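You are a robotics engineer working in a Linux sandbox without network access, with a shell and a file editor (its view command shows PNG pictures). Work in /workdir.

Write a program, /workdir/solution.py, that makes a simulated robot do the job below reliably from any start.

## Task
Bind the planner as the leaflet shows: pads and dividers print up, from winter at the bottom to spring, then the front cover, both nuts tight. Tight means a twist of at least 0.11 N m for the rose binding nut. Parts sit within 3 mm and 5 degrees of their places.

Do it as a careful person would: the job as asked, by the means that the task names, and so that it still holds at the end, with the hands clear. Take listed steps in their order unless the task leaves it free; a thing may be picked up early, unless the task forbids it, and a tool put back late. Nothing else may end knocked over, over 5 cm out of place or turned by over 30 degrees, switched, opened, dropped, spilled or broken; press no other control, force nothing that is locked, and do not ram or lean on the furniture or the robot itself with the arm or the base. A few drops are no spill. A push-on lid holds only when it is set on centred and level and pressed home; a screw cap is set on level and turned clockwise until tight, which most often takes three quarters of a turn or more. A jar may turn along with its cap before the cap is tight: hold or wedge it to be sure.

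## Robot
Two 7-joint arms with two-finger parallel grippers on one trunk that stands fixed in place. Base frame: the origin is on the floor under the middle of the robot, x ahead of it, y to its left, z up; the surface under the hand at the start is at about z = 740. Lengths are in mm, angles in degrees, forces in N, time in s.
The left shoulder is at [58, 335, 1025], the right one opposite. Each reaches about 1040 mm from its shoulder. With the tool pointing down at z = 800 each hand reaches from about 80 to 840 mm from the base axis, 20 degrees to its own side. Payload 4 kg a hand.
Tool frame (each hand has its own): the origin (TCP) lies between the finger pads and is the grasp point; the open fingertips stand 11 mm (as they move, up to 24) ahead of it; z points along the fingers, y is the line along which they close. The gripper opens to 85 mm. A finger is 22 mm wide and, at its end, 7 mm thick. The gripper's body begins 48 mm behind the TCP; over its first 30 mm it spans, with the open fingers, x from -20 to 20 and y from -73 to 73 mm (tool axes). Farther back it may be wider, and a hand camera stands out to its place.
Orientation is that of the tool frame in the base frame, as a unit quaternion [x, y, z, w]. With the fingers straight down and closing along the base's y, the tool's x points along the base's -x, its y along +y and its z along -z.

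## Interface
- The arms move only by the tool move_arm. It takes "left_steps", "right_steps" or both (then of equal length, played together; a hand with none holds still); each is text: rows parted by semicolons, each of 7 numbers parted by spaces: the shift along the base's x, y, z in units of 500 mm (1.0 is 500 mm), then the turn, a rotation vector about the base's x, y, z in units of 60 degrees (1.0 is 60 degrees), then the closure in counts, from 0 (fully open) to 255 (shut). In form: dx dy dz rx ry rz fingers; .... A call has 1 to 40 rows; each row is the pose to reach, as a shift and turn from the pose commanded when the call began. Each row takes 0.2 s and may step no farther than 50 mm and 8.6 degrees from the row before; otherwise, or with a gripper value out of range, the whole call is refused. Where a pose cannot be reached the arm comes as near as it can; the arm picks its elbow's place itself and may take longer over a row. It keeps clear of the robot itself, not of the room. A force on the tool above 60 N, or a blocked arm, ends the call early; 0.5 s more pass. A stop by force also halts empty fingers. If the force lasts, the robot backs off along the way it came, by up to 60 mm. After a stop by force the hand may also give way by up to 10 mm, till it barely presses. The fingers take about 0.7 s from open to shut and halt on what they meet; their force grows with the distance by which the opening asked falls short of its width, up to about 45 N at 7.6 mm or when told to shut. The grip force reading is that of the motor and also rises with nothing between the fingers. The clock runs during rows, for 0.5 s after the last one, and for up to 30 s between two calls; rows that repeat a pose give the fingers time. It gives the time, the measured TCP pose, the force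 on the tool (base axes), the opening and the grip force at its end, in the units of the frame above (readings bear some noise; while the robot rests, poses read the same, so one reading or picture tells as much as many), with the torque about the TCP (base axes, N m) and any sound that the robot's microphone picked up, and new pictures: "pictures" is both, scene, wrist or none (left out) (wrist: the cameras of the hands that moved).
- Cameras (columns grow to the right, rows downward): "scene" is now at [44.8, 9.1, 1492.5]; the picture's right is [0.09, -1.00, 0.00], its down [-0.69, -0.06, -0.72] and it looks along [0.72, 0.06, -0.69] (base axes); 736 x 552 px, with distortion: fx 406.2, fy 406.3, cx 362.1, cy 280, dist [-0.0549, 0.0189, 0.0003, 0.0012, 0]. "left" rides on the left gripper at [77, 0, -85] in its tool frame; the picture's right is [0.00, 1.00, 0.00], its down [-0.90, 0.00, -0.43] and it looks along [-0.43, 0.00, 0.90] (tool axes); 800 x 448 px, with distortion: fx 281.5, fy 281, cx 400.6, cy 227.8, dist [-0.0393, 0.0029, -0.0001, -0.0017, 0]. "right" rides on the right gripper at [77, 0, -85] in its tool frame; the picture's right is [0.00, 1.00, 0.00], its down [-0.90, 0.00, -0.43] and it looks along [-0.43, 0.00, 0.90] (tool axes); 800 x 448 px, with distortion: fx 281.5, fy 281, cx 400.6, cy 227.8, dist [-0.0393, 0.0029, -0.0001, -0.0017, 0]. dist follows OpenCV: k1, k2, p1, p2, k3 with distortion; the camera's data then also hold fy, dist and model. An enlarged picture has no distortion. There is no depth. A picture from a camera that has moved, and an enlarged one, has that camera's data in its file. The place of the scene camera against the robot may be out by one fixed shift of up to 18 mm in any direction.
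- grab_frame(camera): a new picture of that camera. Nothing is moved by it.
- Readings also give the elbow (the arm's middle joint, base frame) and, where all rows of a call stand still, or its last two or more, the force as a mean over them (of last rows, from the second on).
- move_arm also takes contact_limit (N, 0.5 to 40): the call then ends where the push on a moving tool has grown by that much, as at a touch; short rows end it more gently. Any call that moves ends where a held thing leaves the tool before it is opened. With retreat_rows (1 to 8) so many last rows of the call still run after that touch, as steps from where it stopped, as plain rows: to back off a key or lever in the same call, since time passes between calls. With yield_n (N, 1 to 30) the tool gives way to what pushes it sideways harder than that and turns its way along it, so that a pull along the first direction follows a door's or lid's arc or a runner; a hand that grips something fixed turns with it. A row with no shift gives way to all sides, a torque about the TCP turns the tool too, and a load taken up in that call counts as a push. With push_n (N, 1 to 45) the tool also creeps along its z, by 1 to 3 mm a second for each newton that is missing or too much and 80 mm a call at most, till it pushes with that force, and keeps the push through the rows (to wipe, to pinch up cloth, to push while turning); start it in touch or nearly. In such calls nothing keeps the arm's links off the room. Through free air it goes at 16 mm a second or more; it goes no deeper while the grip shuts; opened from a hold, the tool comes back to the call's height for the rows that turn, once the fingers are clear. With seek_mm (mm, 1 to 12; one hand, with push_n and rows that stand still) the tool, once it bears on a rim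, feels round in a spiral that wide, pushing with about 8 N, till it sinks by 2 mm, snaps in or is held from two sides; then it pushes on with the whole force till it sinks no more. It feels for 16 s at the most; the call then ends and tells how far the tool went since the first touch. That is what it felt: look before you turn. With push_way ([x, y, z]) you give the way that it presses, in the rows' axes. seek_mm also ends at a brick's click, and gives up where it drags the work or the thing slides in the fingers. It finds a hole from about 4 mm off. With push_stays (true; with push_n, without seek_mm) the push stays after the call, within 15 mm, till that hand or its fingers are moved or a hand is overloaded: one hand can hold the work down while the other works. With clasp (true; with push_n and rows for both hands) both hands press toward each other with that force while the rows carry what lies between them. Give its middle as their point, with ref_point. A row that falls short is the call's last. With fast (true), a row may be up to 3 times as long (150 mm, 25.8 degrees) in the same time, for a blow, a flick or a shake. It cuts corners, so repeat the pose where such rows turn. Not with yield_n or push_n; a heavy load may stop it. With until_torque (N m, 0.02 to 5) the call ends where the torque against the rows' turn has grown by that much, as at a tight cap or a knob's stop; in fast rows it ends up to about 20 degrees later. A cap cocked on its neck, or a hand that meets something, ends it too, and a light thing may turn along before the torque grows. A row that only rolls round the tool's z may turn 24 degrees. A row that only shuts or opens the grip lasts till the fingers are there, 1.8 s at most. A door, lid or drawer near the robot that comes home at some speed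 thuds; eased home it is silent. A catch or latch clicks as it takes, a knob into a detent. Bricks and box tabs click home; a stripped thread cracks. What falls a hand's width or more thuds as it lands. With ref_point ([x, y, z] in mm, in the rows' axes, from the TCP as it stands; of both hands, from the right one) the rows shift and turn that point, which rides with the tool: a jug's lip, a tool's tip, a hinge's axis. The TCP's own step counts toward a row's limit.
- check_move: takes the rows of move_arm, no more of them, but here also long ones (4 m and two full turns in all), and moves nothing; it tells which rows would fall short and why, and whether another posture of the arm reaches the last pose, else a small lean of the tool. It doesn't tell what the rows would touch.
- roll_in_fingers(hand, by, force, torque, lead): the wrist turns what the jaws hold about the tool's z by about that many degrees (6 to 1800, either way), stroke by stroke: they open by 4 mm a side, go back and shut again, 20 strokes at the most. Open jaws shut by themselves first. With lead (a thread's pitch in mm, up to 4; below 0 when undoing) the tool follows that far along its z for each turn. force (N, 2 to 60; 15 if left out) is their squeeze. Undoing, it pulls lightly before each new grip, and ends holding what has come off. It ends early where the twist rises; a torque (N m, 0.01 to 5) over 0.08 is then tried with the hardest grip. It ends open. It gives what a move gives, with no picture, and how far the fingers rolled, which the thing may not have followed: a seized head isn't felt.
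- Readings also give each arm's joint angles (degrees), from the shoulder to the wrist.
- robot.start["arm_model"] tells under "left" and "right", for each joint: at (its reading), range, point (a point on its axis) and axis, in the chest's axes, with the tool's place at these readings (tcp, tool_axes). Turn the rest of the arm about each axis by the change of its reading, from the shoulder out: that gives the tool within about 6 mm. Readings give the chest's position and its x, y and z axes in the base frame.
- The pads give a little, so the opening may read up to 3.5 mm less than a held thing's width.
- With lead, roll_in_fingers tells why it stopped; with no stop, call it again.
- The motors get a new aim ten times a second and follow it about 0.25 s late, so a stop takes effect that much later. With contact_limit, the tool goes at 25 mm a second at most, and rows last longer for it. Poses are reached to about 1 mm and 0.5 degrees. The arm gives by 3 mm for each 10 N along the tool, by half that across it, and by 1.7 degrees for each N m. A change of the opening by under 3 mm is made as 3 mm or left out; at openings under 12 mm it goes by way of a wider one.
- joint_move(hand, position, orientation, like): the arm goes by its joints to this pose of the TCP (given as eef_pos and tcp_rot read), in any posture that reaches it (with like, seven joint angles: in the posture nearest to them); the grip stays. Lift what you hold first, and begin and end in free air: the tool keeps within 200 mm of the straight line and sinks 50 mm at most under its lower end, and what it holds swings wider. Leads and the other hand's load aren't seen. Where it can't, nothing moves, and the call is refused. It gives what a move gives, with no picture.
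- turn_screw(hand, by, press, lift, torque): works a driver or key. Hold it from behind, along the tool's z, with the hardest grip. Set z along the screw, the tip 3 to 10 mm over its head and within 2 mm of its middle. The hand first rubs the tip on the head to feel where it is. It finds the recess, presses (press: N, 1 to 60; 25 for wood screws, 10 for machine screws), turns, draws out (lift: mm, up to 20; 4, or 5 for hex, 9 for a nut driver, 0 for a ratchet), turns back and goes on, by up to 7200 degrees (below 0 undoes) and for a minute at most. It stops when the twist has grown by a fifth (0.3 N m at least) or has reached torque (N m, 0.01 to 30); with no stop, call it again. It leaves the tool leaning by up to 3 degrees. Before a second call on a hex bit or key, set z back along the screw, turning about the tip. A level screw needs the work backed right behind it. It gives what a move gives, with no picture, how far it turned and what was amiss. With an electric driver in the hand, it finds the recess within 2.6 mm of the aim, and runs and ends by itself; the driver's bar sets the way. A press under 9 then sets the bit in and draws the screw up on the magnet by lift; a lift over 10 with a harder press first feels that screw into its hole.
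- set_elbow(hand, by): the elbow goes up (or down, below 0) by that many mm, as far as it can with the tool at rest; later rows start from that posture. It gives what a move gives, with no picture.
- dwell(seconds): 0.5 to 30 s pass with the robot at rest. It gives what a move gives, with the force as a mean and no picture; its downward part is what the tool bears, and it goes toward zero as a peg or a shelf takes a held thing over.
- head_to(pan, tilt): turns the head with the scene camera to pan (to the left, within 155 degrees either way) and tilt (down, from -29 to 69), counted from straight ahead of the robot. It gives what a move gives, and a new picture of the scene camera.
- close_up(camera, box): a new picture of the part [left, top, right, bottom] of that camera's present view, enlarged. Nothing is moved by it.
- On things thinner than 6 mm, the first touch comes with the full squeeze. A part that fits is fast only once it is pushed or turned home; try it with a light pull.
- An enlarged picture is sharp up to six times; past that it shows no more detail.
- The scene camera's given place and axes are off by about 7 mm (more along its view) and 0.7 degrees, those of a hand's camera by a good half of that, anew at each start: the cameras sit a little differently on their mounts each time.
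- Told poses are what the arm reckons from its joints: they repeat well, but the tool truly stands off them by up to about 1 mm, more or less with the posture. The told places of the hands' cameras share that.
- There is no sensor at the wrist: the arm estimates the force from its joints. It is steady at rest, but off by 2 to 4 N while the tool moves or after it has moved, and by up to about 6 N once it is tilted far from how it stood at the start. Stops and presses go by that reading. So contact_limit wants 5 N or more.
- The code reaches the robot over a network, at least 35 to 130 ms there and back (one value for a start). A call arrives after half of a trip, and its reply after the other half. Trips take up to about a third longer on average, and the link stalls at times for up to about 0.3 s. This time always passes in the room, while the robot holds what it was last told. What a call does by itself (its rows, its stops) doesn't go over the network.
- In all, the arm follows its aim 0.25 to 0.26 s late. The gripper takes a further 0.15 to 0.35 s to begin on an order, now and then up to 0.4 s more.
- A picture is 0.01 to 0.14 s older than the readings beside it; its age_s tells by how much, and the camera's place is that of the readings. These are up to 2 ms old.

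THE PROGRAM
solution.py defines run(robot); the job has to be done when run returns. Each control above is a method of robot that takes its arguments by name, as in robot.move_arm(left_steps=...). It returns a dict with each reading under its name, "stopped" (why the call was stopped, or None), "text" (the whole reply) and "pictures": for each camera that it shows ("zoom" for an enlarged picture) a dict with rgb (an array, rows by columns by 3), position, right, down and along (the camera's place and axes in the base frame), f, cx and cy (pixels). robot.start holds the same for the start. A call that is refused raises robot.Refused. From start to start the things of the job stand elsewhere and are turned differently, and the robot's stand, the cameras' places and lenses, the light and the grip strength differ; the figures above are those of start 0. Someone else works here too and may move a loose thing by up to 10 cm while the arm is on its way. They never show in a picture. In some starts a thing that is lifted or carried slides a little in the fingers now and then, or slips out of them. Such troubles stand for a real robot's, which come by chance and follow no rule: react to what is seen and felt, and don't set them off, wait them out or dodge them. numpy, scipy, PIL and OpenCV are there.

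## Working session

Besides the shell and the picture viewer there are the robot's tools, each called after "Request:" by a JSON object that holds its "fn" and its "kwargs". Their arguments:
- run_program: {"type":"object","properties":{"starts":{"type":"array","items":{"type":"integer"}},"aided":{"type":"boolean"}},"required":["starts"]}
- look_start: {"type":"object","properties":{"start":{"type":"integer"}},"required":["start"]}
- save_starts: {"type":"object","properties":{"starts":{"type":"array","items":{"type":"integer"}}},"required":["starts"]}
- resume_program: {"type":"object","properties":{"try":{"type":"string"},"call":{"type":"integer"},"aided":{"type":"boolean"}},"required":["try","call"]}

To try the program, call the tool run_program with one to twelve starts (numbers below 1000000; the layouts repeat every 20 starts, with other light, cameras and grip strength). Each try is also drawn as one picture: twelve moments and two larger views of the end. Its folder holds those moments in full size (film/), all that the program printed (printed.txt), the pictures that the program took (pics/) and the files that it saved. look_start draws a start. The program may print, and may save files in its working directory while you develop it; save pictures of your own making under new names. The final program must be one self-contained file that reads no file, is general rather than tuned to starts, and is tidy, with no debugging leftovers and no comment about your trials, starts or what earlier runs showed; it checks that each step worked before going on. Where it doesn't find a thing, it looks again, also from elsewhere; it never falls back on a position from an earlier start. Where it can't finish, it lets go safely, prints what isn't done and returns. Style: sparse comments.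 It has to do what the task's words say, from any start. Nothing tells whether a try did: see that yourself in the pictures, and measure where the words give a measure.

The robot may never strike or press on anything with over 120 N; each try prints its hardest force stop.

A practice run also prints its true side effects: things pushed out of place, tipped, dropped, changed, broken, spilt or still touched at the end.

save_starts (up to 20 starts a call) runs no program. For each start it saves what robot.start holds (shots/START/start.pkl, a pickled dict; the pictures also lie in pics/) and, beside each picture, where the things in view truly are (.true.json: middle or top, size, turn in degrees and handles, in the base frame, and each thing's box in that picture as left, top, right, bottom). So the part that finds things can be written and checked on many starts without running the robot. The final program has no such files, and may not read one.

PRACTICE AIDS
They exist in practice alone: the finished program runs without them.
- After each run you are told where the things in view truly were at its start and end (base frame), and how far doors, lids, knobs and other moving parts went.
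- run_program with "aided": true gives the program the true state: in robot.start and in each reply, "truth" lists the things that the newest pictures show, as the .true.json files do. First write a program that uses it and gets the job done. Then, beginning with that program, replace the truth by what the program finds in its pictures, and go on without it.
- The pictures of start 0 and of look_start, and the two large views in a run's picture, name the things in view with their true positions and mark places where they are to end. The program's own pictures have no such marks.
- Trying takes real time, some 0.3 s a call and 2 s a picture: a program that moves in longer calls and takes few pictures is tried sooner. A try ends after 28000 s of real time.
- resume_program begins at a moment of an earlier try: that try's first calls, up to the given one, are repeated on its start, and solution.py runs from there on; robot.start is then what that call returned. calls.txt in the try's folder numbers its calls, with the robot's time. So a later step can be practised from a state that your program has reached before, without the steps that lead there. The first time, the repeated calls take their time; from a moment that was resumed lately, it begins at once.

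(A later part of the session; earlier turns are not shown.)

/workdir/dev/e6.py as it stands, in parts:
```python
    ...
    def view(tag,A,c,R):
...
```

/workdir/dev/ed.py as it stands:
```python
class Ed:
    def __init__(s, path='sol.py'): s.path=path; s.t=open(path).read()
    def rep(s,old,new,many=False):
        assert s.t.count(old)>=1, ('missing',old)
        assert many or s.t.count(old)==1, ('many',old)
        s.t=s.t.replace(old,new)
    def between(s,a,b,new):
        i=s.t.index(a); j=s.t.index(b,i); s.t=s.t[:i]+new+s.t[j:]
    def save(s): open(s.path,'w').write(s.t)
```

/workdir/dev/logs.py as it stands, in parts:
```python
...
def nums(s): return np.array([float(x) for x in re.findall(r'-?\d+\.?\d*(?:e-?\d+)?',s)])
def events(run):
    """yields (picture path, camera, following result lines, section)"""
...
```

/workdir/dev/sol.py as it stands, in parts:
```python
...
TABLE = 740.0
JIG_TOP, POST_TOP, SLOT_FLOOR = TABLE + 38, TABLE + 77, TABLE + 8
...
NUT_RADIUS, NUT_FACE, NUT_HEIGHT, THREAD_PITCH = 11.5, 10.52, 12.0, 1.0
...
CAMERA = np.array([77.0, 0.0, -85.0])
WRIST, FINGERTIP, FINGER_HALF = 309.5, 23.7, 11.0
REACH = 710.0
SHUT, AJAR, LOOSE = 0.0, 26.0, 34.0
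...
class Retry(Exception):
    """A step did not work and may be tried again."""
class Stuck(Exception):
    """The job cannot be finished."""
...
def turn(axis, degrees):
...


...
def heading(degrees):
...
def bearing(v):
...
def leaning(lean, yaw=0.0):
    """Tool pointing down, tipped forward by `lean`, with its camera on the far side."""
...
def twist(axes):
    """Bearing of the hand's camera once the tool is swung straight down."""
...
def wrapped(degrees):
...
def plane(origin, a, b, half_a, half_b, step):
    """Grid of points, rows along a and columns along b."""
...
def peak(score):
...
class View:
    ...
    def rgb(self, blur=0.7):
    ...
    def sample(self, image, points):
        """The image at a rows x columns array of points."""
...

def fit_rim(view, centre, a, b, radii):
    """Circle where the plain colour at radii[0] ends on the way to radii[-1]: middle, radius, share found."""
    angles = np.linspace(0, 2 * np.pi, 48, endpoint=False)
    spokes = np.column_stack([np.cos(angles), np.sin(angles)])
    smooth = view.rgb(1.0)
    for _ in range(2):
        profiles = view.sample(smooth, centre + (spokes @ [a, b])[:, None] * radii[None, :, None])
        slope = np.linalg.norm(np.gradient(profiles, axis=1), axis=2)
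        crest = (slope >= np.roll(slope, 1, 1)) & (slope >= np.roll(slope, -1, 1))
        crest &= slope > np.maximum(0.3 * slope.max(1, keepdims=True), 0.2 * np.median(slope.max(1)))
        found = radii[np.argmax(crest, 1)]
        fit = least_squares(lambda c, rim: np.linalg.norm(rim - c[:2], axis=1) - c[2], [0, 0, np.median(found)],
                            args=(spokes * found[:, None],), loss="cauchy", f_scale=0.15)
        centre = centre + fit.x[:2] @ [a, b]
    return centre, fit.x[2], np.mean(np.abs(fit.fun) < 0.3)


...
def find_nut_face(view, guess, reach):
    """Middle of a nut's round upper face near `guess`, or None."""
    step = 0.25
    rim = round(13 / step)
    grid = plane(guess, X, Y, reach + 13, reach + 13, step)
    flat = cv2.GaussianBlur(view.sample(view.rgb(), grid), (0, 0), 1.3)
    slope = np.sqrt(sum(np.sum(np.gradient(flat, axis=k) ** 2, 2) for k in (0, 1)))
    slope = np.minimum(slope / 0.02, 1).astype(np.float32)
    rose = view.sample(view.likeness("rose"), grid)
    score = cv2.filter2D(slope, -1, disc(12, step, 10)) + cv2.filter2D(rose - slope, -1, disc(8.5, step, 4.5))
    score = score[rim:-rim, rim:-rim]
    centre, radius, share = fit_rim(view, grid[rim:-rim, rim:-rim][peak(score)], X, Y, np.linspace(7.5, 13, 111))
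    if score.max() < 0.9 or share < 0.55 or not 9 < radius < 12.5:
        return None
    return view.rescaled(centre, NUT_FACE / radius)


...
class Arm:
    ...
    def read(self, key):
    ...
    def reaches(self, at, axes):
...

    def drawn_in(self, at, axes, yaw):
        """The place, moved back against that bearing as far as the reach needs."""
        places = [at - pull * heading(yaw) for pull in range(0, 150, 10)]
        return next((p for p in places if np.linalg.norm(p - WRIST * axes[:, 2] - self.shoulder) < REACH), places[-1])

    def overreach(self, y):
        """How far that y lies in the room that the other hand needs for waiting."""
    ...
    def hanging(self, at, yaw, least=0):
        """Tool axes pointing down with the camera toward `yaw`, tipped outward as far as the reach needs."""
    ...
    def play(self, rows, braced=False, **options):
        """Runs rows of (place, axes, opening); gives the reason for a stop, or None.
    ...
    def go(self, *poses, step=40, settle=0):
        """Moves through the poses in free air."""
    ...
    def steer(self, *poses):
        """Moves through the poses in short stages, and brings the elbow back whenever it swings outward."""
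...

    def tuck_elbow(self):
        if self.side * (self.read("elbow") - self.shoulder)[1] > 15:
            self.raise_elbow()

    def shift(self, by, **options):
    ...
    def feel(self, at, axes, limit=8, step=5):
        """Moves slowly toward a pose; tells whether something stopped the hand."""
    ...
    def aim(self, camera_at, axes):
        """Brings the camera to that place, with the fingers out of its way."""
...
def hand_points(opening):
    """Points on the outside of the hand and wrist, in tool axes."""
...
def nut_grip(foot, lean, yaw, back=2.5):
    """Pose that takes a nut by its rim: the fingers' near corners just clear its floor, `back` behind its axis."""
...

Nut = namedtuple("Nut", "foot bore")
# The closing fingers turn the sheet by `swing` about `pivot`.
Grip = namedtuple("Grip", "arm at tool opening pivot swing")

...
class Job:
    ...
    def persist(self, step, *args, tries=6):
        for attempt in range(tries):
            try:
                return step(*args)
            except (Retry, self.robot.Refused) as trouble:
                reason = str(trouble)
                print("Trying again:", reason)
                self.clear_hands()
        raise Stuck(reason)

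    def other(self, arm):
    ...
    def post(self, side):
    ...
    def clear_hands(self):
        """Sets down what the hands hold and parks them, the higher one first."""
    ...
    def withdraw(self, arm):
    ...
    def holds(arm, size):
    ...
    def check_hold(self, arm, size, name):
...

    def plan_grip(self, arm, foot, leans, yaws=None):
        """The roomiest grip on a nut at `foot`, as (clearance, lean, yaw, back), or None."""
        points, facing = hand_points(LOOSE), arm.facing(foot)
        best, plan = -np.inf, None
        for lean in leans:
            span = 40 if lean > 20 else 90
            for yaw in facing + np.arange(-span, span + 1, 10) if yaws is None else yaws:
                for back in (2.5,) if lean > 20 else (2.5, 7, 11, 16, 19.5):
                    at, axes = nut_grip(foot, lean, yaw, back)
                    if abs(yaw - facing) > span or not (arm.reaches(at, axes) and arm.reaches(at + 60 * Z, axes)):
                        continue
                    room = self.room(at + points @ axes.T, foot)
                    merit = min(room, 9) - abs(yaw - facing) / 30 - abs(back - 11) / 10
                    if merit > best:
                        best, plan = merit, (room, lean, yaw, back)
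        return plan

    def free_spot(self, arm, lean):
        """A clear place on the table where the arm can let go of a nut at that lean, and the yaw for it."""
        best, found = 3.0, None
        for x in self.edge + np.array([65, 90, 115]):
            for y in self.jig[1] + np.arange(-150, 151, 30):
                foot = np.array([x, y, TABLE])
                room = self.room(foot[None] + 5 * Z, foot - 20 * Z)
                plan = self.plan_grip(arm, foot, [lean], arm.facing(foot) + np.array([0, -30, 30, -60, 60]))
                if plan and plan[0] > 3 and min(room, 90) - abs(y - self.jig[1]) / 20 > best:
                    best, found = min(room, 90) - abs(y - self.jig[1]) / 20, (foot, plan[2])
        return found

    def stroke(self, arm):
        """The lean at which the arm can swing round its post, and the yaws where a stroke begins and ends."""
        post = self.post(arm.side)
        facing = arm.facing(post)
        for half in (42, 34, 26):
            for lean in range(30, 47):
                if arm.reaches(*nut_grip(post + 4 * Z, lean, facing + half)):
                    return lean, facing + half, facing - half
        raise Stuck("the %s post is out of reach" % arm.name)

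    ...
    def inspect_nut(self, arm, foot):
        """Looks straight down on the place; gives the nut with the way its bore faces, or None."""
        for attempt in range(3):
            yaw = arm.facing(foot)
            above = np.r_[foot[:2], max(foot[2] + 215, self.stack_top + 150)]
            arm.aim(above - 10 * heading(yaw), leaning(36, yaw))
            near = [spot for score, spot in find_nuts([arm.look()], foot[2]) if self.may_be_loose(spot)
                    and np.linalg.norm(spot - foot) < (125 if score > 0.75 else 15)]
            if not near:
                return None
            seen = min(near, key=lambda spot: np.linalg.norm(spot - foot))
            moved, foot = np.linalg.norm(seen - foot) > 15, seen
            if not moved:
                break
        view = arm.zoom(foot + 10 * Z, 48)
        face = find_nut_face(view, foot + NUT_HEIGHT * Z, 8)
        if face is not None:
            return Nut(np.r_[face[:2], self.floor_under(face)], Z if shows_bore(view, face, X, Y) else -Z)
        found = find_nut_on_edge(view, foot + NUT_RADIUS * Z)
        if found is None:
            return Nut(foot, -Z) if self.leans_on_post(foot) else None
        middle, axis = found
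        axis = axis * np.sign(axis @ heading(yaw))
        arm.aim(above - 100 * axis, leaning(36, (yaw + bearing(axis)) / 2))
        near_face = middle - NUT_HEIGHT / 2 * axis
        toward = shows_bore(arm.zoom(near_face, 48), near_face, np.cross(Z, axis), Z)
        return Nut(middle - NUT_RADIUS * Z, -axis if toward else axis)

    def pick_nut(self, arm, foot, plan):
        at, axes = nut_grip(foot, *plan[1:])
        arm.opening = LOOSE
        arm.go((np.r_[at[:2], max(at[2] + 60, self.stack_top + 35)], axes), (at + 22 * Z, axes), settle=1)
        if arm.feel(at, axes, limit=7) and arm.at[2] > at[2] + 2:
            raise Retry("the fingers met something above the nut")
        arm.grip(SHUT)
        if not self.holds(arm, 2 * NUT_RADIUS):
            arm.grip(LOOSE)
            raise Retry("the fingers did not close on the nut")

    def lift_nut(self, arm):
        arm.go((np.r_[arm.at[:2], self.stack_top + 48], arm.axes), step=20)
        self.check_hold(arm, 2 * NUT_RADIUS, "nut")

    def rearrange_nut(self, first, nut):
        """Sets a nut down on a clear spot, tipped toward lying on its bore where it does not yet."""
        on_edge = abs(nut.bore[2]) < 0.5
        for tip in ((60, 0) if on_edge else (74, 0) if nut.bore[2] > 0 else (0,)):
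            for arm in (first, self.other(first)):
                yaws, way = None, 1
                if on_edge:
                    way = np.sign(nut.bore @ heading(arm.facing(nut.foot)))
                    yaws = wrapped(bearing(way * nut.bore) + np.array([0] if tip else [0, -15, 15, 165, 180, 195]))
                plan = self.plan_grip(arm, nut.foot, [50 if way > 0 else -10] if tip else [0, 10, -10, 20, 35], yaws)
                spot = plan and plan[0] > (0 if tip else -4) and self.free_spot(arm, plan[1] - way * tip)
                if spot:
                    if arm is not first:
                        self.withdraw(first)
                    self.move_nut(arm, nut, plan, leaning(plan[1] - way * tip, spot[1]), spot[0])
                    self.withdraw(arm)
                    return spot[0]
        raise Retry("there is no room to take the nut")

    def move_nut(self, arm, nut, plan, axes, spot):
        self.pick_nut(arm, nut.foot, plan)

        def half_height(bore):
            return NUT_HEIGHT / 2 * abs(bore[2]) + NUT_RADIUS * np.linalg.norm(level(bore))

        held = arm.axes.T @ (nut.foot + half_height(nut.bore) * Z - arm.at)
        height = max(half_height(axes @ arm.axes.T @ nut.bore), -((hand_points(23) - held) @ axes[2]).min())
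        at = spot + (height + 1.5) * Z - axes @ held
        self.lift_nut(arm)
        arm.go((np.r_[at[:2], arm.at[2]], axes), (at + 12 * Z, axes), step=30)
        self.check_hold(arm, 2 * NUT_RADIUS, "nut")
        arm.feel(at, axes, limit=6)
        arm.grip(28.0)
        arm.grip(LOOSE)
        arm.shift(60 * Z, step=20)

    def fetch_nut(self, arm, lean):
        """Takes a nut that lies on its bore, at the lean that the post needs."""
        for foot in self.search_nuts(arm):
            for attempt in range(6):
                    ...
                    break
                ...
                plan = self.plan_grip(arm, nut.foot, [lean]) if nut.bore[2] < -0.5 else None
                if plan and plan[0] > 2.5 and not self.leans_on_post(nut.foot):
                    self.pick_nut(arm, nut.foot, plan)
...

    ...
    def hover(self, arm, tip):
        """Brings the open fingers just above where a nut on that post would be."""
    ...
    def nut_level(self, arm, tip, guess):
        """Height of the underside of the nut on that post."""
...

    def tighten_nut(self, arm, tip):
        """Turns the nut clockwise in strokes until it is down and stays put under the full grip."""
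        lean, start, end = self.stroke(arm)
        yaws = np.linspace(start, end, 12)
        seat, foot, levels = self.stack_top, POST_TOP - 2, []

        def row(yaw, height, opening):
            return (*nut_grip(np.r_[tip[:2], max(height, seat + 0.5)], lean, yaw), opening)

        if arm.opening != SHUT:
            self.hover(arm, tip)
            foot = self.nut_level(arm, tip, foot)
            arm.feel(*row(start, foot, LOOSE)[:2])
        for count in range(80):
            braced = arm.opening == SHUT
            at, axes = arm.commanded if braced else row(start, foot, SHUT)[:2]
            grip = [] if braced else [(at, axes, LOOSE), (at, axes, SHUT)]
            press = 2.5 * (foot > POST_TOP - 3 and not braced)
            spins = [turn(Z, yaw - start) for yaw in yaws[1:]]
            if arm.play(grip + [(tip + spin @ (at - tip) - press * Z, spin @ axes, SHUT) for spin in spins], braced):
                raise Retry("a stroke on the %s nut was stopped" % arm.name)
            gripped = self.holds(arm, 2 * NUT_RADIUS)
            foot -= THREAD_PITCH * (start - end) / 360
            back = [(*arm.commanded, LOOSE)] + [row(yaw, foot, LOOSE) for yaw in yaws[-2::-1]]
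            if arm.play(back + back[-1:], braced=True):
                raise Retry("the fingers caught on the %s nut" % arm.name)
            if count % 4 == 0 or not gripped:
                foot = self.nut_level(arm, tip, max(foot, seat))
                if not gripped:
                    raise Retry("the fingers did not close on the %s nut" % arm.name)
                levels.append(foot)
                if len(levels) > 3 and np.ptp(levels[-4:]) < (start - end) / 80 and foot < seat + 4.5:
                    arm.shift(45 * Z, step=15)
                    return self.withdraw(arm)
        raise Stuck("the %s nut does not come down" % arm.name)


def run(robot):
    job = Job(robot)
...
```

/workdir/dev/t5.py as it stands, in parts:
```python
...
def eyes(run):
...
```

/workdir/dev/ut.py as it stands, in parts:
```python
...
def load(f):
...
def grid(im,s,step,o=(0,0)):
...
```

```bash
cd /workdir; grep -B12 -A22 -m1 "^REFUSED\|^Trying again: the fingers\|^Trying again: a stroke" runs/031_start51/printed.txt | sed -E 's/  +/ /g' | cut -c1-170; grep "Trying" runs/031_start51/printed.txt | head -4 | cut -c1-150
```

```text
 = shows_print True
 70 t=129.7 move l p[761.4 -31. 816.9] e97 q[ 36 72 -10 82 -45 -66 -65] F[1. 0.2 1. ] T[-0.1 0.28 0.11] w1.9 g31 
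 71 pic close_up right
 = sheet_rise 0.83
 72 t=131.1 move l p[761.3 -30.9 816.8] e97 q[ 36 72 -10 82 -45 -66 -65] F[1.1 0.2 1.1] T[-0.1 0.26 0.13] w10.9 g0 
 73 t=132.9 move l p[717.2 -30.8 826.1] e88 q[ 39 70 -11 90 -46 -72 -68] F[-0.6 -1.7 -1. ] T[ 0.12 -0.16 0.45] w10.9 g0 
 74 pic close_up right
 = sheet_rise -0.44
 = shows_print True
 75 t=135.0 move r p[735.8 -49.7 959.7] e-200 q[ 27 45 -2 61 19 50 -38] F[ 3.2 3.6 -1.4] T[-0.47 0.28 -0.12] w85.1 g0 
 76 t=137.3 join r p[ 590.3 -279.3 1009.7] e-335 q[ 0 33 -10 69 5 79 -9] F[ 0.9 0.8 -0.9] T[0.07 0.03 0.01] w85.1 g0 
 77 t=138.7 move l p[673.2 -6.2 958.5] e134 q[ 38 50 -14 104 -52 -70 -63] F[ 0.1 -1.2 -0.8] T[ 0.09 -0.14 0.41] w10.9 g0 
REFUSED joint_move it found no way there; nothing moved
 78 t=140.0 move l p[656.6 50.6 969.8] e231 q[ 25 36 -13 116 -38 -45 -53] F[ 0.2 -0.1 1.1] T[ 0.03 0.3 -0.19] w10.9 g0 
 79 t=141.3 move l p[640. 108.1 978.5] e311 q[ 8 25 -17 114 -34 -11 -31] F[ 1.5 -0.3 1.9] T[0.18 0.15 0.1 ] w10.9 g0 
 80 t=142.6 move l p[623.4 165.7 990.7] e313 q[ 8 22 -3 101 -22 27 -25] F[-0.9 1.6 0.5] T[-0.1 -0.22 0. ] w10.9 g0 
 81 t=143.9 move l p[606.9 222.6 998.4] e318 q[ 6 26 -1 85 -10 55 -16] F[-0.3 0.1 1.6] T[ 0.13 -0.03 -0.08] w10.9 g0 
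 82 t=145.1 move l p[ 590.4 280.3 1010.8] e314 q[ 5 32 0 69 0 79 -5] F[-0.4 -0.8 0.1] T[ 0.02 -0.09 0.04] w10.9 g0 
 83 t=146.4 join l p[ 589.7 280.6 1009.4] e334 q[ 0 33 -9 69 5 79 -9] F[ 0. -2.4 0.2] T[0.37 0.04 0.07] w10.9 g0 
## bind (autumn pad)
 84 t=149.2 move r p[ 700.4 -226.1 904.5] e-297 q[ 6 54 -8 46 6 80 -12] F[-0.7 2.4 -1.2] T[-0.46 -0.17 -0.06] w85.1 g0 
 85 pic grab_frame right
 = find_edge (0.58, [ 700.51 -227.11 853. ], 0.50)
 86 t=150.9 move r p[ 701.1 -228. 903.8] e-298 q[ 6 54 -8 46 6 80 -12] F[ 0.5 2.9 -3.2] T[-0.32 0.04 -0.03] w25.9 g0 
 87 t=153.5 move r p[ 700.5 -226.8 855.8] e-301 q[ 6 57 -9 51 8 73 -13] F[-0.3 1.3 0.2] T[-0.3 -0.1 0.12] w25.9 g0 
 88 pic grab_frame right
 = find_edge (0.64, [ 700.51 -227.11 853. ], 0.00)
 89 t=155.1 move r p[ 700.1 -226.9 856.3] e-301 q[ 6 56 -9 51 8 73 -12] F[-1.5 1.8 1.2] T[-0.2 -0.19 0.01] w5.1 g35 
 90 t=156.6 move r p[ 700.4 -227. 892.3] e-301 q[ 6 55 -9 48 8 77 -12] F[ 1.2 2.8 -1.6] T[-0.51 0.13 -0.02] w0.0 g30 STOP stopped in row 3 (right hand): the held thing le
Trying again: the right hand did not arrive (stopped in row 3 (right hand): the held thing left the tool; the commanded pose is now the measured one)
## clear_hands ()
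 91 t=158.5 move r p[ 650.7 -235.2 959. ] e-311 q[ 5 44 -10 58 7 79 -12] F[ 0.6 0.6 -0.7] T[0.03 0.16 0.02] w0.0 g30 
 92 t=160.6 join r p[ 590.2 -280.8 1009.4] e-337 q[ 0 33 -10 69 6 79 -9] F[ 0.9 2.4 -2.1] T[-0.27 -0.02 0.08] w0.0 g30 
## bind (autumn pad)
## in_slot (-, autumn pad)
Trying again: the right hand did not arrive (stopped in row 3 (right hand): the held thing left the tool; the commanded pose is now the measured one)
Trying again: the right hand did not arrive (stopped in row 6 (right hand): the held thing left the tool; the commanded pose is now the measured one)
Trying again: a stroke on the left nut was stopped
Trying again: row 2 steps farther than a row can; nothing moved
```

```bash
cd /workdir; grep -B8 -A16 -m1 "^Trying again: a stroke" runs/031_start51/printed.txt | sed -E 's/  +/ /g' | cut -c1-260; grep "= nut_level" runs/031_start51/printed.txt | tr '\n' ' '
```

```text
481 t=947.8 move l p[850.1 22.2 835.9] e342 q[ -1 78 -46 34 8 48 58] F[-4.1 3.7 0.7] T[ 0.15 -0.07 0.35] w22.7 g37 
482 t=951.9 move l p[843.4 5.4 834.2] e40 q[ 46 77 48 35 -11 48 -57] F[-0.9 -0.8 0. ] T[ 0.18 -0.06 0.05] w33.6 g0 
483 t=955.8 move l p[849.8 23.1 837.4] e345 q[ -1 78 -47 34 9 48 58] F[-4.2 3.5 3. ] T[ 0.03 -0.06 0.27] w22.7 g37 
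484 t=959.8 move l p[845.2 6. 836.5] e39 q[ 46 76 48 36 -10 47 -57] F[ 0.9 -0.6 0.5] T[-0.04 0.14 0.08] w34.6 g0 
485 pic close_up left
 = find_nut_face [855.74 8.7 824.88]
 = nut_level 812.88
486 t=963.8 move l p[847.8 16.8 846. ] e348 q[ -2 73 -42 46 9 35 48] F[-1.2 1.2 2. ] T[-0.05 -0.18 0.17] w0.0 g27 STOP stopped in row 12 (left hand): the held thing left the tool; the commanded pose is now the measured one
Trying again: a stroke on the left nut was stopped
## clear_hands ()
487 t=965.9 move l p[801.9 36. 959.4] e375 q[ -6 59 -43 57 7 37 43] F[-0.8 0.6 1.5] T[ 0.05 0.04 -0.03] w0.0 g28 
488 t=969.4 join l p[ 590.1 280. 1009.5] e340 q[ -1 33 -12 69 6 79 -10] F[ 0.8 -1.2 0. ] T[ 0.24 0.01 -0.17] w0.0 g27 
## tighten_nut (left, [855.03 9.78 817. ])
489 t=972.2 move l p[ 663.5 309.7 1010.2] e380 q[ -8 46 -28 48 20 90 72] F[-1.6 -1. 0.9] T[-0.1 -0.18 -0.15] w0.0 g27 
REFUSED move_arm row 2 steps farther than a row can; nothing moved
Trying again: row 2 steps farther than a row can; nothing moved
## clear_hands ()
490 t=973.5 set_ l p[ 663.6 309.4 1009.1] e366 q[ -6 45 -21 48 15 89 75] F[-0.6 -0.9 1.5] T[-0.05 -0.19 -0.07] w0.0 g27 
491 t=978.7 join l p[ 590.1 279.7 1009.4] e337 q[ 0 33 -10 69 6 79 -10] F[ 0. -2.2 1. ] T[ 0.38 0.07 -0.11] w0.0 g27 
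## tighten_nut (left, [855.03 9.78 817. ])
492 t=981.7 move l p[ 628.5 209.6 1009.5] e335 q[ 0 42 -28 55 18 86 61] F[ 1. -2.2 1. ] T[ 0.43 0.35 -0.01] w0.0 g26 
REFUSED move_arm row 2 steps farther than a row can; nothing moved
Trying again: row 2 steps farther than a row can; nothing moved
## clear_hands ()
493 t=986.1 join l p[ 589.9 278.9 1009.1] e337 q[ 0 33 -10 69 6 78 -10] F[-0.5 -2. 1.7] T[ 0.38 -0.03 -0.08] w0.0 g27 
   = nut_level 814.14    = nut_level 813.71    = nut_level 812.80    = nut_level 811.47    = nut_level 810.54    = nut_level 809.64    = nut_level 808.60    = nut_level 812.88 
```

```bash
cd /workdir/dev; cat > t19.py <<'E'
import sol, logs, numpy as np, cv2, glob, pickle, re, os
from sol import *
# collect all nut-face pictures with their logged results
cases=[]
for run in sorted(glob.glob('../runs/02[379]_*')+glob.glob('../runs/031_*')):
    if 'EYES' not in open(run+'/printed.txt').read(): continue
    ey=logs.eyes(run)
    for path,cam,res,sec in logs.events(run):
        r=[l for l in res if 'find_nut_face [' in l]
        if r: cases.append(dict(path=path,eye=ey[cam],face=logs.nums(r[0]),kind='level' if any('nut_level' in l for l in res) else 'table' if any('shows_bore' in l for l in res) else 'held'))
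pickle.dump(cases,open('faces.pkl','wb'))
from collections import Counter; print(Counter(c['kind'] for c in cases))
sel=[c for c in cases if (('031_start51' in c['path'] and c['kind']=='level' and c['face'][2] in (824.88,820.6)) or ('027_start19' in c['path'] and c['face'][2]==829.25) or ('023_start31' in c['path'] and c['kind']=='held' and 828<c['face'][2]<832))][:4]
ims=[]
for c in sel:
    v=logs.load(c['path'],c['eye']); g=plane(c['face'],-X,-Y,15,15,.07)
    im=(v.sample(v.rgb(0.5),g)[...,::-1]*255).clip(0,255).astype(np.uint8).copy()
    for a in range(0,360,15): cv2.circle(im,tuple((np.array(im.shape[:2])/2+NUT_FACE/.07*heading(a)[:2]).astype(int)),1,(0,255,0),-1)
    ims.append(im); print(c['path'],c['face'])
cv2.imwrite('../v/a.png',np.hstack(ims))
E
python3 t19.py
```

```text
Counter({'level': 462, 'held': 153, 'table': 91})
../runs/023_start31/pics/310_zoom.png [855.26   9.64 830.14]
../runs/027_start19/pics/367_zoom.png [797.61 117.75 829.25]
../runs/031_start51/pics/529_zoom.png [854.96   8.74 820.6 ]
../runs/031_start51/pics/539_zoom.png [855.74   8.7  824.88]
```

View /workdir/v/a.png

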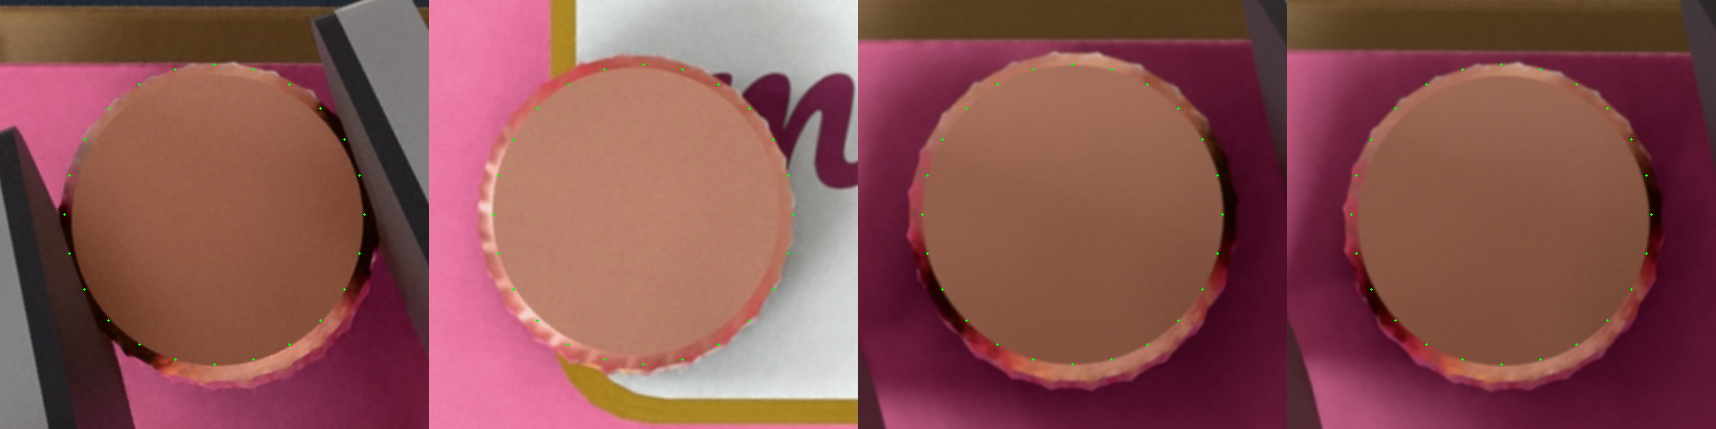

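```bash
cd /workdir/dev; cat > t20.py <<'E'
import sol, logs, numpy as np, cv2, pickle, sys
from sol import *
from multiprocessing import Pool
cases=pickle.load(open('faces.pkl','rb'))
def make(rel, med, noise):
    def fit_rim(view, centre, a, b, radii, *_):
        angles = np.linspace(0, 2 * np.pi, 48, endpoint=False)
        spokes = np.column_stack([np.cos(angles), np.sin(angles)])
        smooth = view.rgb(1.0)
        for _ in range(2):
            profiles = view.sample(smooth, centre + (spokes @ [a, b])[:, None] * radii[None, :, None])
            slope = np.linalg.norm(np.gradient(profiles, axis=1), axis=2)
            crest = (slope >= np.roll(slope, 1, 1)) & (slope >= np.roll(slope, -1, 1))
            crest &= slope > np.maximum(rel * slope.max(1, keepdims=True), max(med * np.median(slope.max(1)), noise*np.median(slope[:, :len(radii)//4])))
            found = radii[np.argmax(crest, 1)]
            fit = least_squares(lambda c, rim: np.linalg.norm(rim - c[:2], axis=1) - c[2], [0, 0, np.median(found)],
                                args=(spokes * found[:, None],), loss="cauchy", f_scale=0.15)
            centre = centre + fit.x[:2] @ [a, b]
        fit_rim.share=np.mean(np.abs(fit.fun) < 0.3)
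        return centre, fit.x[2], fit_rim.share
    return fit_rim
V=[(.3,.2,0),(.15,.2,0),(.1,.15,0),(.1,.1,0),(.1,.1,5),(.05,.07,6),(.1,.15,5)]
def one(c):
    cv2.setNumThreads(1)
    v=logs.load(c['path'],c['eye']); out=[]
    for p in V:
        sol.fit_rim=make(*p); f=sol.find_nut_face(v,c['face']-(c['face'][2] in(830.14,829.25,824.88))*4*Z,5)
        out.append((np.nan if f is None else f[2], sol.fit_rim.share))
    return out
if __name__=='__main__':
    R=np.array(Pool(8).map(one,cases)); z=R[...,0]
    for k,p in enumerate(V):
        res=[]
        groups={}
        for c,h in zip(cases,z[:,k]):
            if c['kind']=='level': groups.setdefault((c['path'].split('/')[2],round(c['face'][1]/10)),[]).append(h)
        for g in groups.values():
            g=np.array(g)
            if len(g)<8: continue
            i=np.arange(len(g)); ok=~np.isnan(g)
            f=least_squares(lambda x:(x[0]+0.95*np.maximum(x[1]-i,0)-g)[ok],[821,6],loss='soft_l1',f_scale=.2); res+=list(f.fun)
        res=np.abs(res); t=np.array([h-(752 if c['face'][2]<790 else 821) for c,h in zip(cases,z[:,k]) if c['kind']=='table'])
        print(p,'nan',np.isnan(z[:,k]).sum(),'share',np.percentile(R[:,k,1],[0,1,10,50]).round(2),'level',np.percentile(res,[50,90,99,100]).round(2),'table',np.nanpercentile(t,[1,10,50,90,100]).round(1),[round(h,1) for c,h in zip(cases,z[:,k]) if c['face'][2] in(830.14,829.25,824.88)])
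E
nproc; time python3 t20.py 2>&1 | sed 's/np.float64//g'
```

```text
2
(0.3, 0.2, 0) nan 0 share [0.58 0.69 0.77 0.9 ] level [0.08 0.24 0.67 1.47] table [-1.6 -0.9  0.   0.9  8.1] [(824.9), (826.2), (829.1), (821.1)]
(0.15, 0.2, 0) nan 0 share [0.58 0.73 0.83 0.94] level [0.08 0.25 0.7  1.39] table [-1.8 -0.9 -0.   0.7  1.5] [(824.9), (826.2), (820.3), (820.4)]
(0.1, 0.15, 0) nan 1 share [0.52 0.81 0.9  0.96] level [0.08 0.24 0.7  1.39] table [-1.2 -0.9 -0.1  0.7  1.4] [(824.8), (826.2), (819.9), (820.3)]
(0.1, 0.1, 0) nan 1 share [0.48 0.69 0.92 0.98] level [0.08 0.23 0.67 1.31] table [-1.3 -1.  -0.1  0.6  1.4] [(824.8), (826.1), (819.7), (820.3)]
(0.1, 0.1, 5) nan 1 share [0.48 0.88 0.94 0.98] level [0.08 0.24 0.65 1.31] table [-1.3 -0.9 -0.1  0.7  1.4] [(824.8), (826.1), (819.7), (820.3)]
(0.05, 0.07, 6) nan 1 share [0.48 0.85 0.92 0.98] level [0.08 0.24 0.65 1.29] table [-1.3 -0.9 -0.1  0.7  1.4] [(824.8), (826.0), (819.7), (820.3)]
(0.1, 0.15, 5) nan 1 share [0.52 0.81 0.9  0.96] level [0.08 0.24 0.7  1.39] table [-1.2 -0.9 -0.1  0.7  1.4] [(824.8), (826.2), (819.9), (820.3)]
real	1m2.377s
user	2m0.055s
sys	0m3.126s
```

View /workdir/runs/031_start34/film.png

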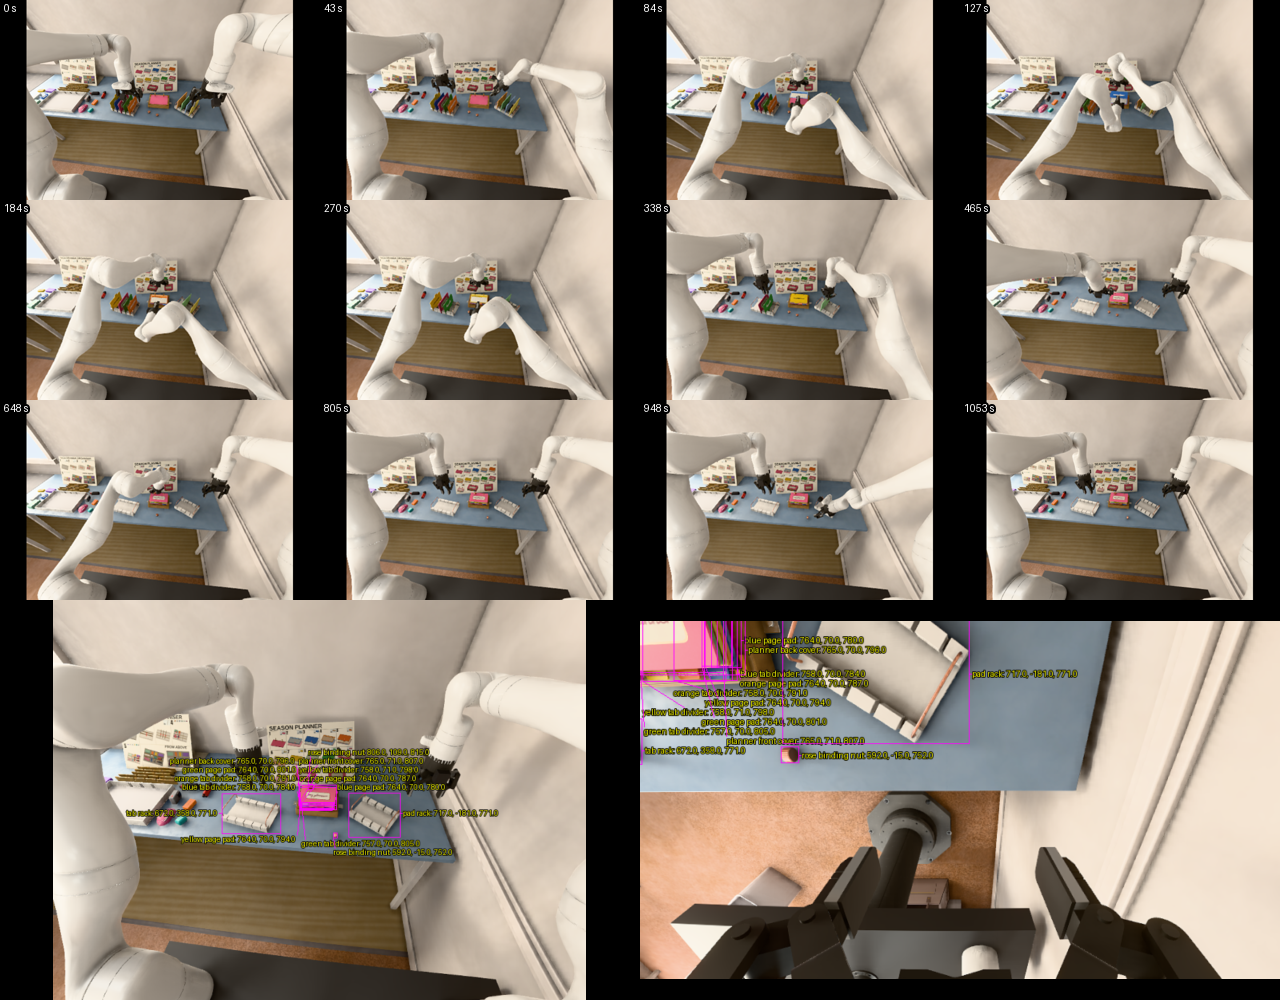

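```bash
cd /workdir/dev; cp sol.py sol_v7.py; python3 - <<'E'
from ed import Ed
e=Ed()
e.rep('''def fit_rim(view, centre, a, b, radii):
    """Circle where the plain colour at radii[0] ends on the way to radii[-1]: middle, radius, share found."""
''','''def fit_rim(view, centre, a, b, radii, faintest=(0.3, 0.2)):
    """Circle where the plain colour at radii[0] ends on the way to radii[-1]: middle, radius, share found.

    An edge counts from the `faintest` shares of the strongest edge on its own spoke and on a typical one.
    """
''')
e.rep('''np.maximum(0.3 * slope.max(1, keepdims=True), 0.2 * np.median(slope.max(1)))''','''np.maximum(faintest[0] * slope.max(1, keepdims=True), faintest[1] * np.median(slope.max(1)))''')
e.rep('''    centre, radius, share = fit_rim(view, grid[rim:-rim, rim:-rim][peak(score)], X, Y, np.linspace(7.5, 13, 111))
''','''    centre = grid[rim:-rim, rim:-rim][peak(score)]
    centre, radius, share = fit_rim(view, centre, X, Y, np.linspace(7.5, 13, 111), (0.1, 0.15))
''')
# strokes
e.rep('''        post = self.post(arm.side)
        facing = arm.facing(post)
        for half in (42, 34, 26):
            for lean in range(30, 47):
                if arm.reaches(*nut_grip(post + 4 * Z, lean, facing + half)):
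                    return lean, facing + half, facing - half
''','''        post = self.post(arm.side)
        facing = arm.facing(post)
        for half, most in ((42, 40), (33, 46), (27, 50)):
            for lean in range(30, most + 1):
                if arm.reaches(*nut_grip(post + 10 * heading(facing), lean, facing + half)):
                    return lean, facing + half, facing - half
''')
e.between('''    def tighten_nut(self, arm, tip):''','''def run(robot):''','''    def tighten_nut(self, arm, tip):
        """Turns the nut clockwise in strokes until it is down and stays put for three turns of the full grip."""
        lean, start, end = self.stroke(arm)
        yaws, per_turn = np.linspace(start, end, 12), 4 if start - end > 75 else 6
        seat, foot, levels = self.stack_top, POST_TOP - 2, []

        def row(yaw, opening):
            return (*nut_grip(np.r_[tip[:2], max(foot, seat + 0.5)], lean, yaw, 0.5), opening)

        if not arm.loaded:
            self.hover(arm, tip)
            foot = min(foot, self.nut_level(arm, tip, foot))
            arm.feel(*row(start, LOOSE)[:2])
        for count in range(20 * per_turn):
            braced = arm.loaded
            at, axes = arm.commanded if braced else row(start, SHUT)[:2]
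            grip = [] if braced else [(at, axes, LOOSE), (at, axes, SHUT)]
            press = 2.5 * (foot > POST_TOP - 3 and not braced)
            spins = [turn(Z, yaw - start) for yaw in yaws[1:]]
            if arm.play(grip + [(tip + spin @ (at - tip) - press * Z, spin @ axes, SHUT) for spin in spins], braced):
                raise Retry("a stroke on the %s nut was stopped" % arm.name)
            if not self.holds(arm, 2 * NUT_RADIUS):
                arm.grip(LOOSE)
                raise Retry("the fingers did not close on the %s nut" % arm.name)
            foot -= THREAD_PITCH / per_turn
            back = [(*arm.commanded, LOOSE)] + [row(yaw, LOOSE) for yaw in yaws[-2::-1]]
            if arm.play(back + back[-1:], braced=True):
                raise Retry("the fingers caught on the %s nut" % arm.name)
            if count % per_turn == 0:
                levels.append(self.nut_level(arm, tip, max(foot, seat)))
                foot = min(levels[-2:])
                if len(levels) > 3 and np.ptp(levels[-4:]) < 1.1 * THREAD_PITCH and foot < seat + 4:
                    arm.shift(45 * Z, step=15)
                    return self.withdraw(arm)
        raise Stuck("the %s nut does not come down" % arm.name)


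''')
e.rep('''        for attempt in range(tries):
            try:
                return step(*args)
            except (Retry, self.robot.Refused) as trouble:
                reason = str(trouble)
                print("Trying again:", reason)
                self.clear_hands()
        raise Stuck(reason)
''','''        troubles = []
        while len(troubles) < tries and sum("blocked" in trouble for trouble in troubles) < 3:
            try:
                return step(*args)
            except (Retry, self.robot.Refused) as trouble:
                troubles.append(str(trouble))
                print("Trying again:", trouble)
                self.clear_hands()
        raise Stuck(troubles[-1])
''')
e.save()
E
tail -22 sol.py | head -14; python3 - <<'E'
import sys; sys.path.insert(0,'/workdir/dev')
import pickle, numpy as np, sol, sol_v7
class R: start=pickle.load(open('/workdir/shots/12/start.pkl','rb')); Refused=KeyError
for x in (765,815):
  for y in (-80,-30,20,70):
    out=[]
    for m in (sol_v7,sol):
        j=m.Job(R); j.jig=np.array([x,y,778.]); j.bound=list(m.ORDER)
        out.append([(s[0],round(s[1]-s[2])) for s in map(j.stroke,j.arms)])
    print(x,y,out)
E
```

```text
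            foot -= THREAD_PITCH / per_turn
            back = [(*arm.commanded, LOOSE)] + [row(yaw, LOOSE) for yaw in yaws[-2::-1]]
            if arm.play(back + back[-1:], braced=True):
                raise Retry("the fingers caught on the %s nut" % arm.name)
            if count % per_turn == 0:
                levels.append(self.nut_level(arm, tip, max(foot, seat)))
                foot = min(levels[-2:])
                if len(levels) > 3 and np.ptp(levels[-4:]) < 1.1 * THREAD_PITCH and foot < seat + 4:
                    arm.shift(45 * Z, step=15)
                    return self.withdraw(arm)
        raise Stuck("the %s nut does not come down" % arm.name)


def run(robot):
765 -80 [[(37, 84), (30, 84)], [(40, 84), (30, 84)]]
765 -30 [[(31, 84), (30, 84)], [(34, 84), (30, 84)]]
765 20 [[(30, 84), (30, 84)], [(30, 84), (32, 84)]]
765 70 [[(30, 84), (36, 84)], [(30, 84), (39, 84)]]
815 -80 [[(44, 68), (34, 84)], [(46, 66), (37, 84)]]
815 -30 [[(45, 84), (38, 84)], [(40, 66), (35, 66)]]
815 20 [[(39, 84), (44, 84)], [(36, 66), (39, 66)]]
815 70 [[(35, 84), (43, 68)], [(38, 84), (45, 66)]]
```

```bash
cd /workdir/dev; python3 - <<'E'
from ed import Ed
e=Ed()
e.rep('''WRIST, FINGERTIP, FINGER_HALF = 309.5, 23.7, 11.0''','''WRIST, FOREARM, FINGERTIP, FINGER_HALF = 309.5, 340.0, 23.7, 11.0''')
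e.rep('''    def drawn_in(self, at, axes, yaw):''','''    def sticks_out(self, at, axes):
        """Whether the elbow would stand outside the shoulder with the wrist straight."""
        return self.side * (at - (WRIST + FOREARM) * axes[:, 2] - self.shoulder)[1] > 15

    def drawn_in(self, at, axes, yaw):''')
e.rep('''    def tuck_elbow(self):''','''    def swing_to(self, at, axes):
        """Moves level to a pose that points down; a wide change of yaw is made with the tool hanging."""
        out = self.facing(at)
        start, end = (out + wrapped(twist(turned) - out) for turned in (self.axes, axes))
        if abs(end - start) < 45:
            return self.go((at, axes), step=30)
        stages = zip(np.linspace(self.at, at, 3), np.linspace(start, end, 3))
        self.steer(*((place, self.hanging(place, yaw)) for place, yaw in stages), (at, axes))

    def tuck_elbow(self):''')
e.between('''    def plan_grip(self, arm, foot, leans, yaws=None):''','''    def stroke(self, arm):''','''    def plan_grip(self, arm, foot, leans, yaws=None):
        """The roomiest grip on a nut at `foot`, or None."""
        points, facing = hand_points(LOOSE), arm.facing(foot)
        swings = range(-90, 91, 10) if yaws is None else wrapped(np.array(yaws) - facing)
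        best, plan = -np.inf, None
        for lean, swing in product(leans, swings):
            if abs(swing) > (40 if lean > 20 else 91 if abs(lean) > 10 else 155):
                continue
            for back in (0,) if lean > 47 else (2.5,) if lean > 20 else (2.5, 7, 11, 16, 19.5):
                at, axes = nut_grip(foot, lean, facing + swing, back)
                in_reach = arm.reaches(at, axes) and arm.reaches(self.aloft(at), axes)
                if in_reach and not (arm.side * swing * lean < 0 and arm.sticks_out(at, axes)):
                    room = self.room(at + points @ axes.T, foot)
                    merit = min(room, 9) - abs(swing) / 30 - abs(back - 11) / 10
                    if merit > best:
                        best, plan = merit, NutGrip(room, lean, facing + swing, back)
        return plan

    def aloft(self, at):
        return np.r_[at[:2], self.stack_top + 48]

    def free_spot(self, arm, lean):
        """A clear place on the table where the arm can let go of a nut at that lean, and the yaw for it."""
        best, found = -np.inf, None
        for x, y in product((55, 70, 90, 115), range(-150, 151, 30)):
            foot = np.array([self.edge + x, self.jig[1] + y, TABLE])
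            facing, room = arm.facing(foot), self.room(foot[None] + 5 * Z, foot - 20 * Z)
            plan = self.plan_grip(arm, foot, [lean], facing + np.arange(-90, 91, 30))
            if plan and plan.room > 3 and room > 22:
                merit = min(room, 70, x) - abs(y) / 20 - abs(plan.yaw - facing) / 4
                if merit > best:
                    best, found = merit, (foot, plan.yaw)
        return found

''')
e.rep('''Nut = namedtuple("Nut", "foot bore")
''','''Nut = namedtuple("Nut", "foot bore")
NutGrip = namedtuple("NutGrip", "room lean yaw back")
''')
e.rep('''        arm.aim(above - 100 * axis, leaning(36, (yaw + bearing(axis)) / 2))
''','''        aside = above - 100 * axis - 45 * (1 - axis @ heading(yaw)) * heading(yaw)
        arm.aim(aside, leaning(36, arm.facing(aside)))
''')
e.between('''    def pick_nut(self, arm, foot, plan):''','''    def move_nut(self''','''    def pick_nut(self, arm, foot, plan):
        at, axes = nut_grip(foot, *plan[1:])
        arm.opening = LOOSE
        arm.swing_to(np.r_[at[:2], max(at[2] + 60, self.stack_top + 35)], axes)
        arm.go((at + (22 if plan.room > 0 else 65) * Z, axes), settle=1)
        if arm.feel(at, axes, limit=7) and arm.at[2] > at[2] + (2 if plan.room > 0 else 7):
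            raise Retry("the fingers met something above the nut")
        arm.grip(SHUT)
        if not NUT_HEIGHT - 3.5 < arm.width < 2 * NUT_RADIUS + 4:
            arm.grip(LOOSE)
            raise Retry("the fingers did not close on the nut")

    def lift_nut(self, arm):
        arm.go((self.aloft(arm.at), arm.axes), step=20)
        self.check_hold(arm, NUT_HEIGHT, "nut")

    @staticmethod
    def nut_moves(nut):
        """Ways to take a nut and tip it toward lying on its bore, the best first: leans, yaws, change of lean."""
        plain, ahead = (0, 10, -10, 20, 35), bearing(nut.bore)
        if abs(nut.bore[2]) < 0.5:
            square = ahead + np.add.outer(range(0, 360, 90), (0, -15, 15)).ravel()
            return [([50], [ahead], -55), ([0], [ahead + 180], 55), (plain, square, 0)]
        return [([58], None, -74), ([-12], None, 72)] * int(nut.bore[2] > 0) + [(plain, None, 0)]

    def rearrange_nut(self, first, nut):
        """Sets a nut down on a clear spot, tipped where that is needed and possible; gives the spot."""
        for (leans, yaws, tip), arm in product(self.nut_moves(nut), (first, self.other(first))):
            plan = self.plan_grip(arm, nut.foot, leans, yaws)
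            usable = plan and plan.room > (0 if tip else -4) and not arm.overreach(nut.foot[1])
            spot = usable and self.free_spot(arm, plan.lean + tip)
            if spot:
                if arm is not first:
                    self.withdraw(first)
                self.move_nut(arm, nut, plan, leaning(plan.lean + tip, spot[1]), spot[0])
                self.withdraw(arm)
                return spot[0]
        raise Retry("there is no room to take the nut")

''')
e.rep('''        arm.go((np.r_[at[:2], arm.at[2]], axes), (at + 12 * Z, axes), step=30)
        self.check_hold(arm, 2 * NUT_RADIUS, "nut")
''','''        arm.swing_to(self.aloft(at), axes)
        arm.go((at + 12 * Z, axes), step=30)
        self.check_hold(arm, NUT_HEIGHT, "nut")
''')
e.rep('''if plan and plan[0] > 2.5 and not''','''if plan and plan.room > 2.5 and not''')
e.save()
E
grep -n "overreach" sol.py; python3 - <<'E'
import pickle,numpy as np
s=pickle.load(open('/workdir/shots/12/start.pkl','rb'))
m=s['arm_model']['right']; J=m['joints'] if 'joints' in m else m
try:
    P=np.array([j['point'] for j in J]); print(np.linalg.norm(P[5]-P[3]), np.linalg.norm(P[3]-P[1]), [j['range'] for j in J])
except Exception as ex: print(ex, str(m)[:600])
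E
```

```text
591:    def overreach(self, y):
914:            above = arm.drawn_in(np.array([x, y + arm.side * arm.overreach(y), 960]), arm.axes, out)
1430:            strain = np.linalg.norm(at - arm.shoulder) / 100 + max(map(arm.overreach, (at[1], at[1] + shift[1])))
1577:            usable = plan and plan.room > (0 if tip else -4) and not arm.overreach(nut.foot[1])
string indices must be integers, not 'str' {'at': [-37.51, 32.76, -73.8, 90.11, 31.82, 81.26, 141.04], 'range': [[-175.0, 175.0], [-126.0, 126.0], [-175.0, 175.0], [2.0, 145.0], [-175.0, 175.0], [-117.0, 117.0], [-175.0, 175.0]], 'point': [[60.0, -330.0, -128.4], [56.7, -334.3, 0.0], [143.1, -408.6, 176.9], [230.5, -473.4, 357.1], [387.9, -339.7, 328.7], [469.4, -274.0, 312.5], [469.4, -274.1, 145.1]], 'axis': [[0.0, 0.0, 1.0], [0.6089, 0.7932, 0.0], [-0.4292, 0.3295, -0.8409], [-0.4708, 0.713, 0.5196], [-0.77, -0.6196, 0.1525], [-0.6271, 0.7789, -0.0017], [-0.0006, 0.0017, 1.0]], 'slides': [False, False, False, False, False, False, Fa
```

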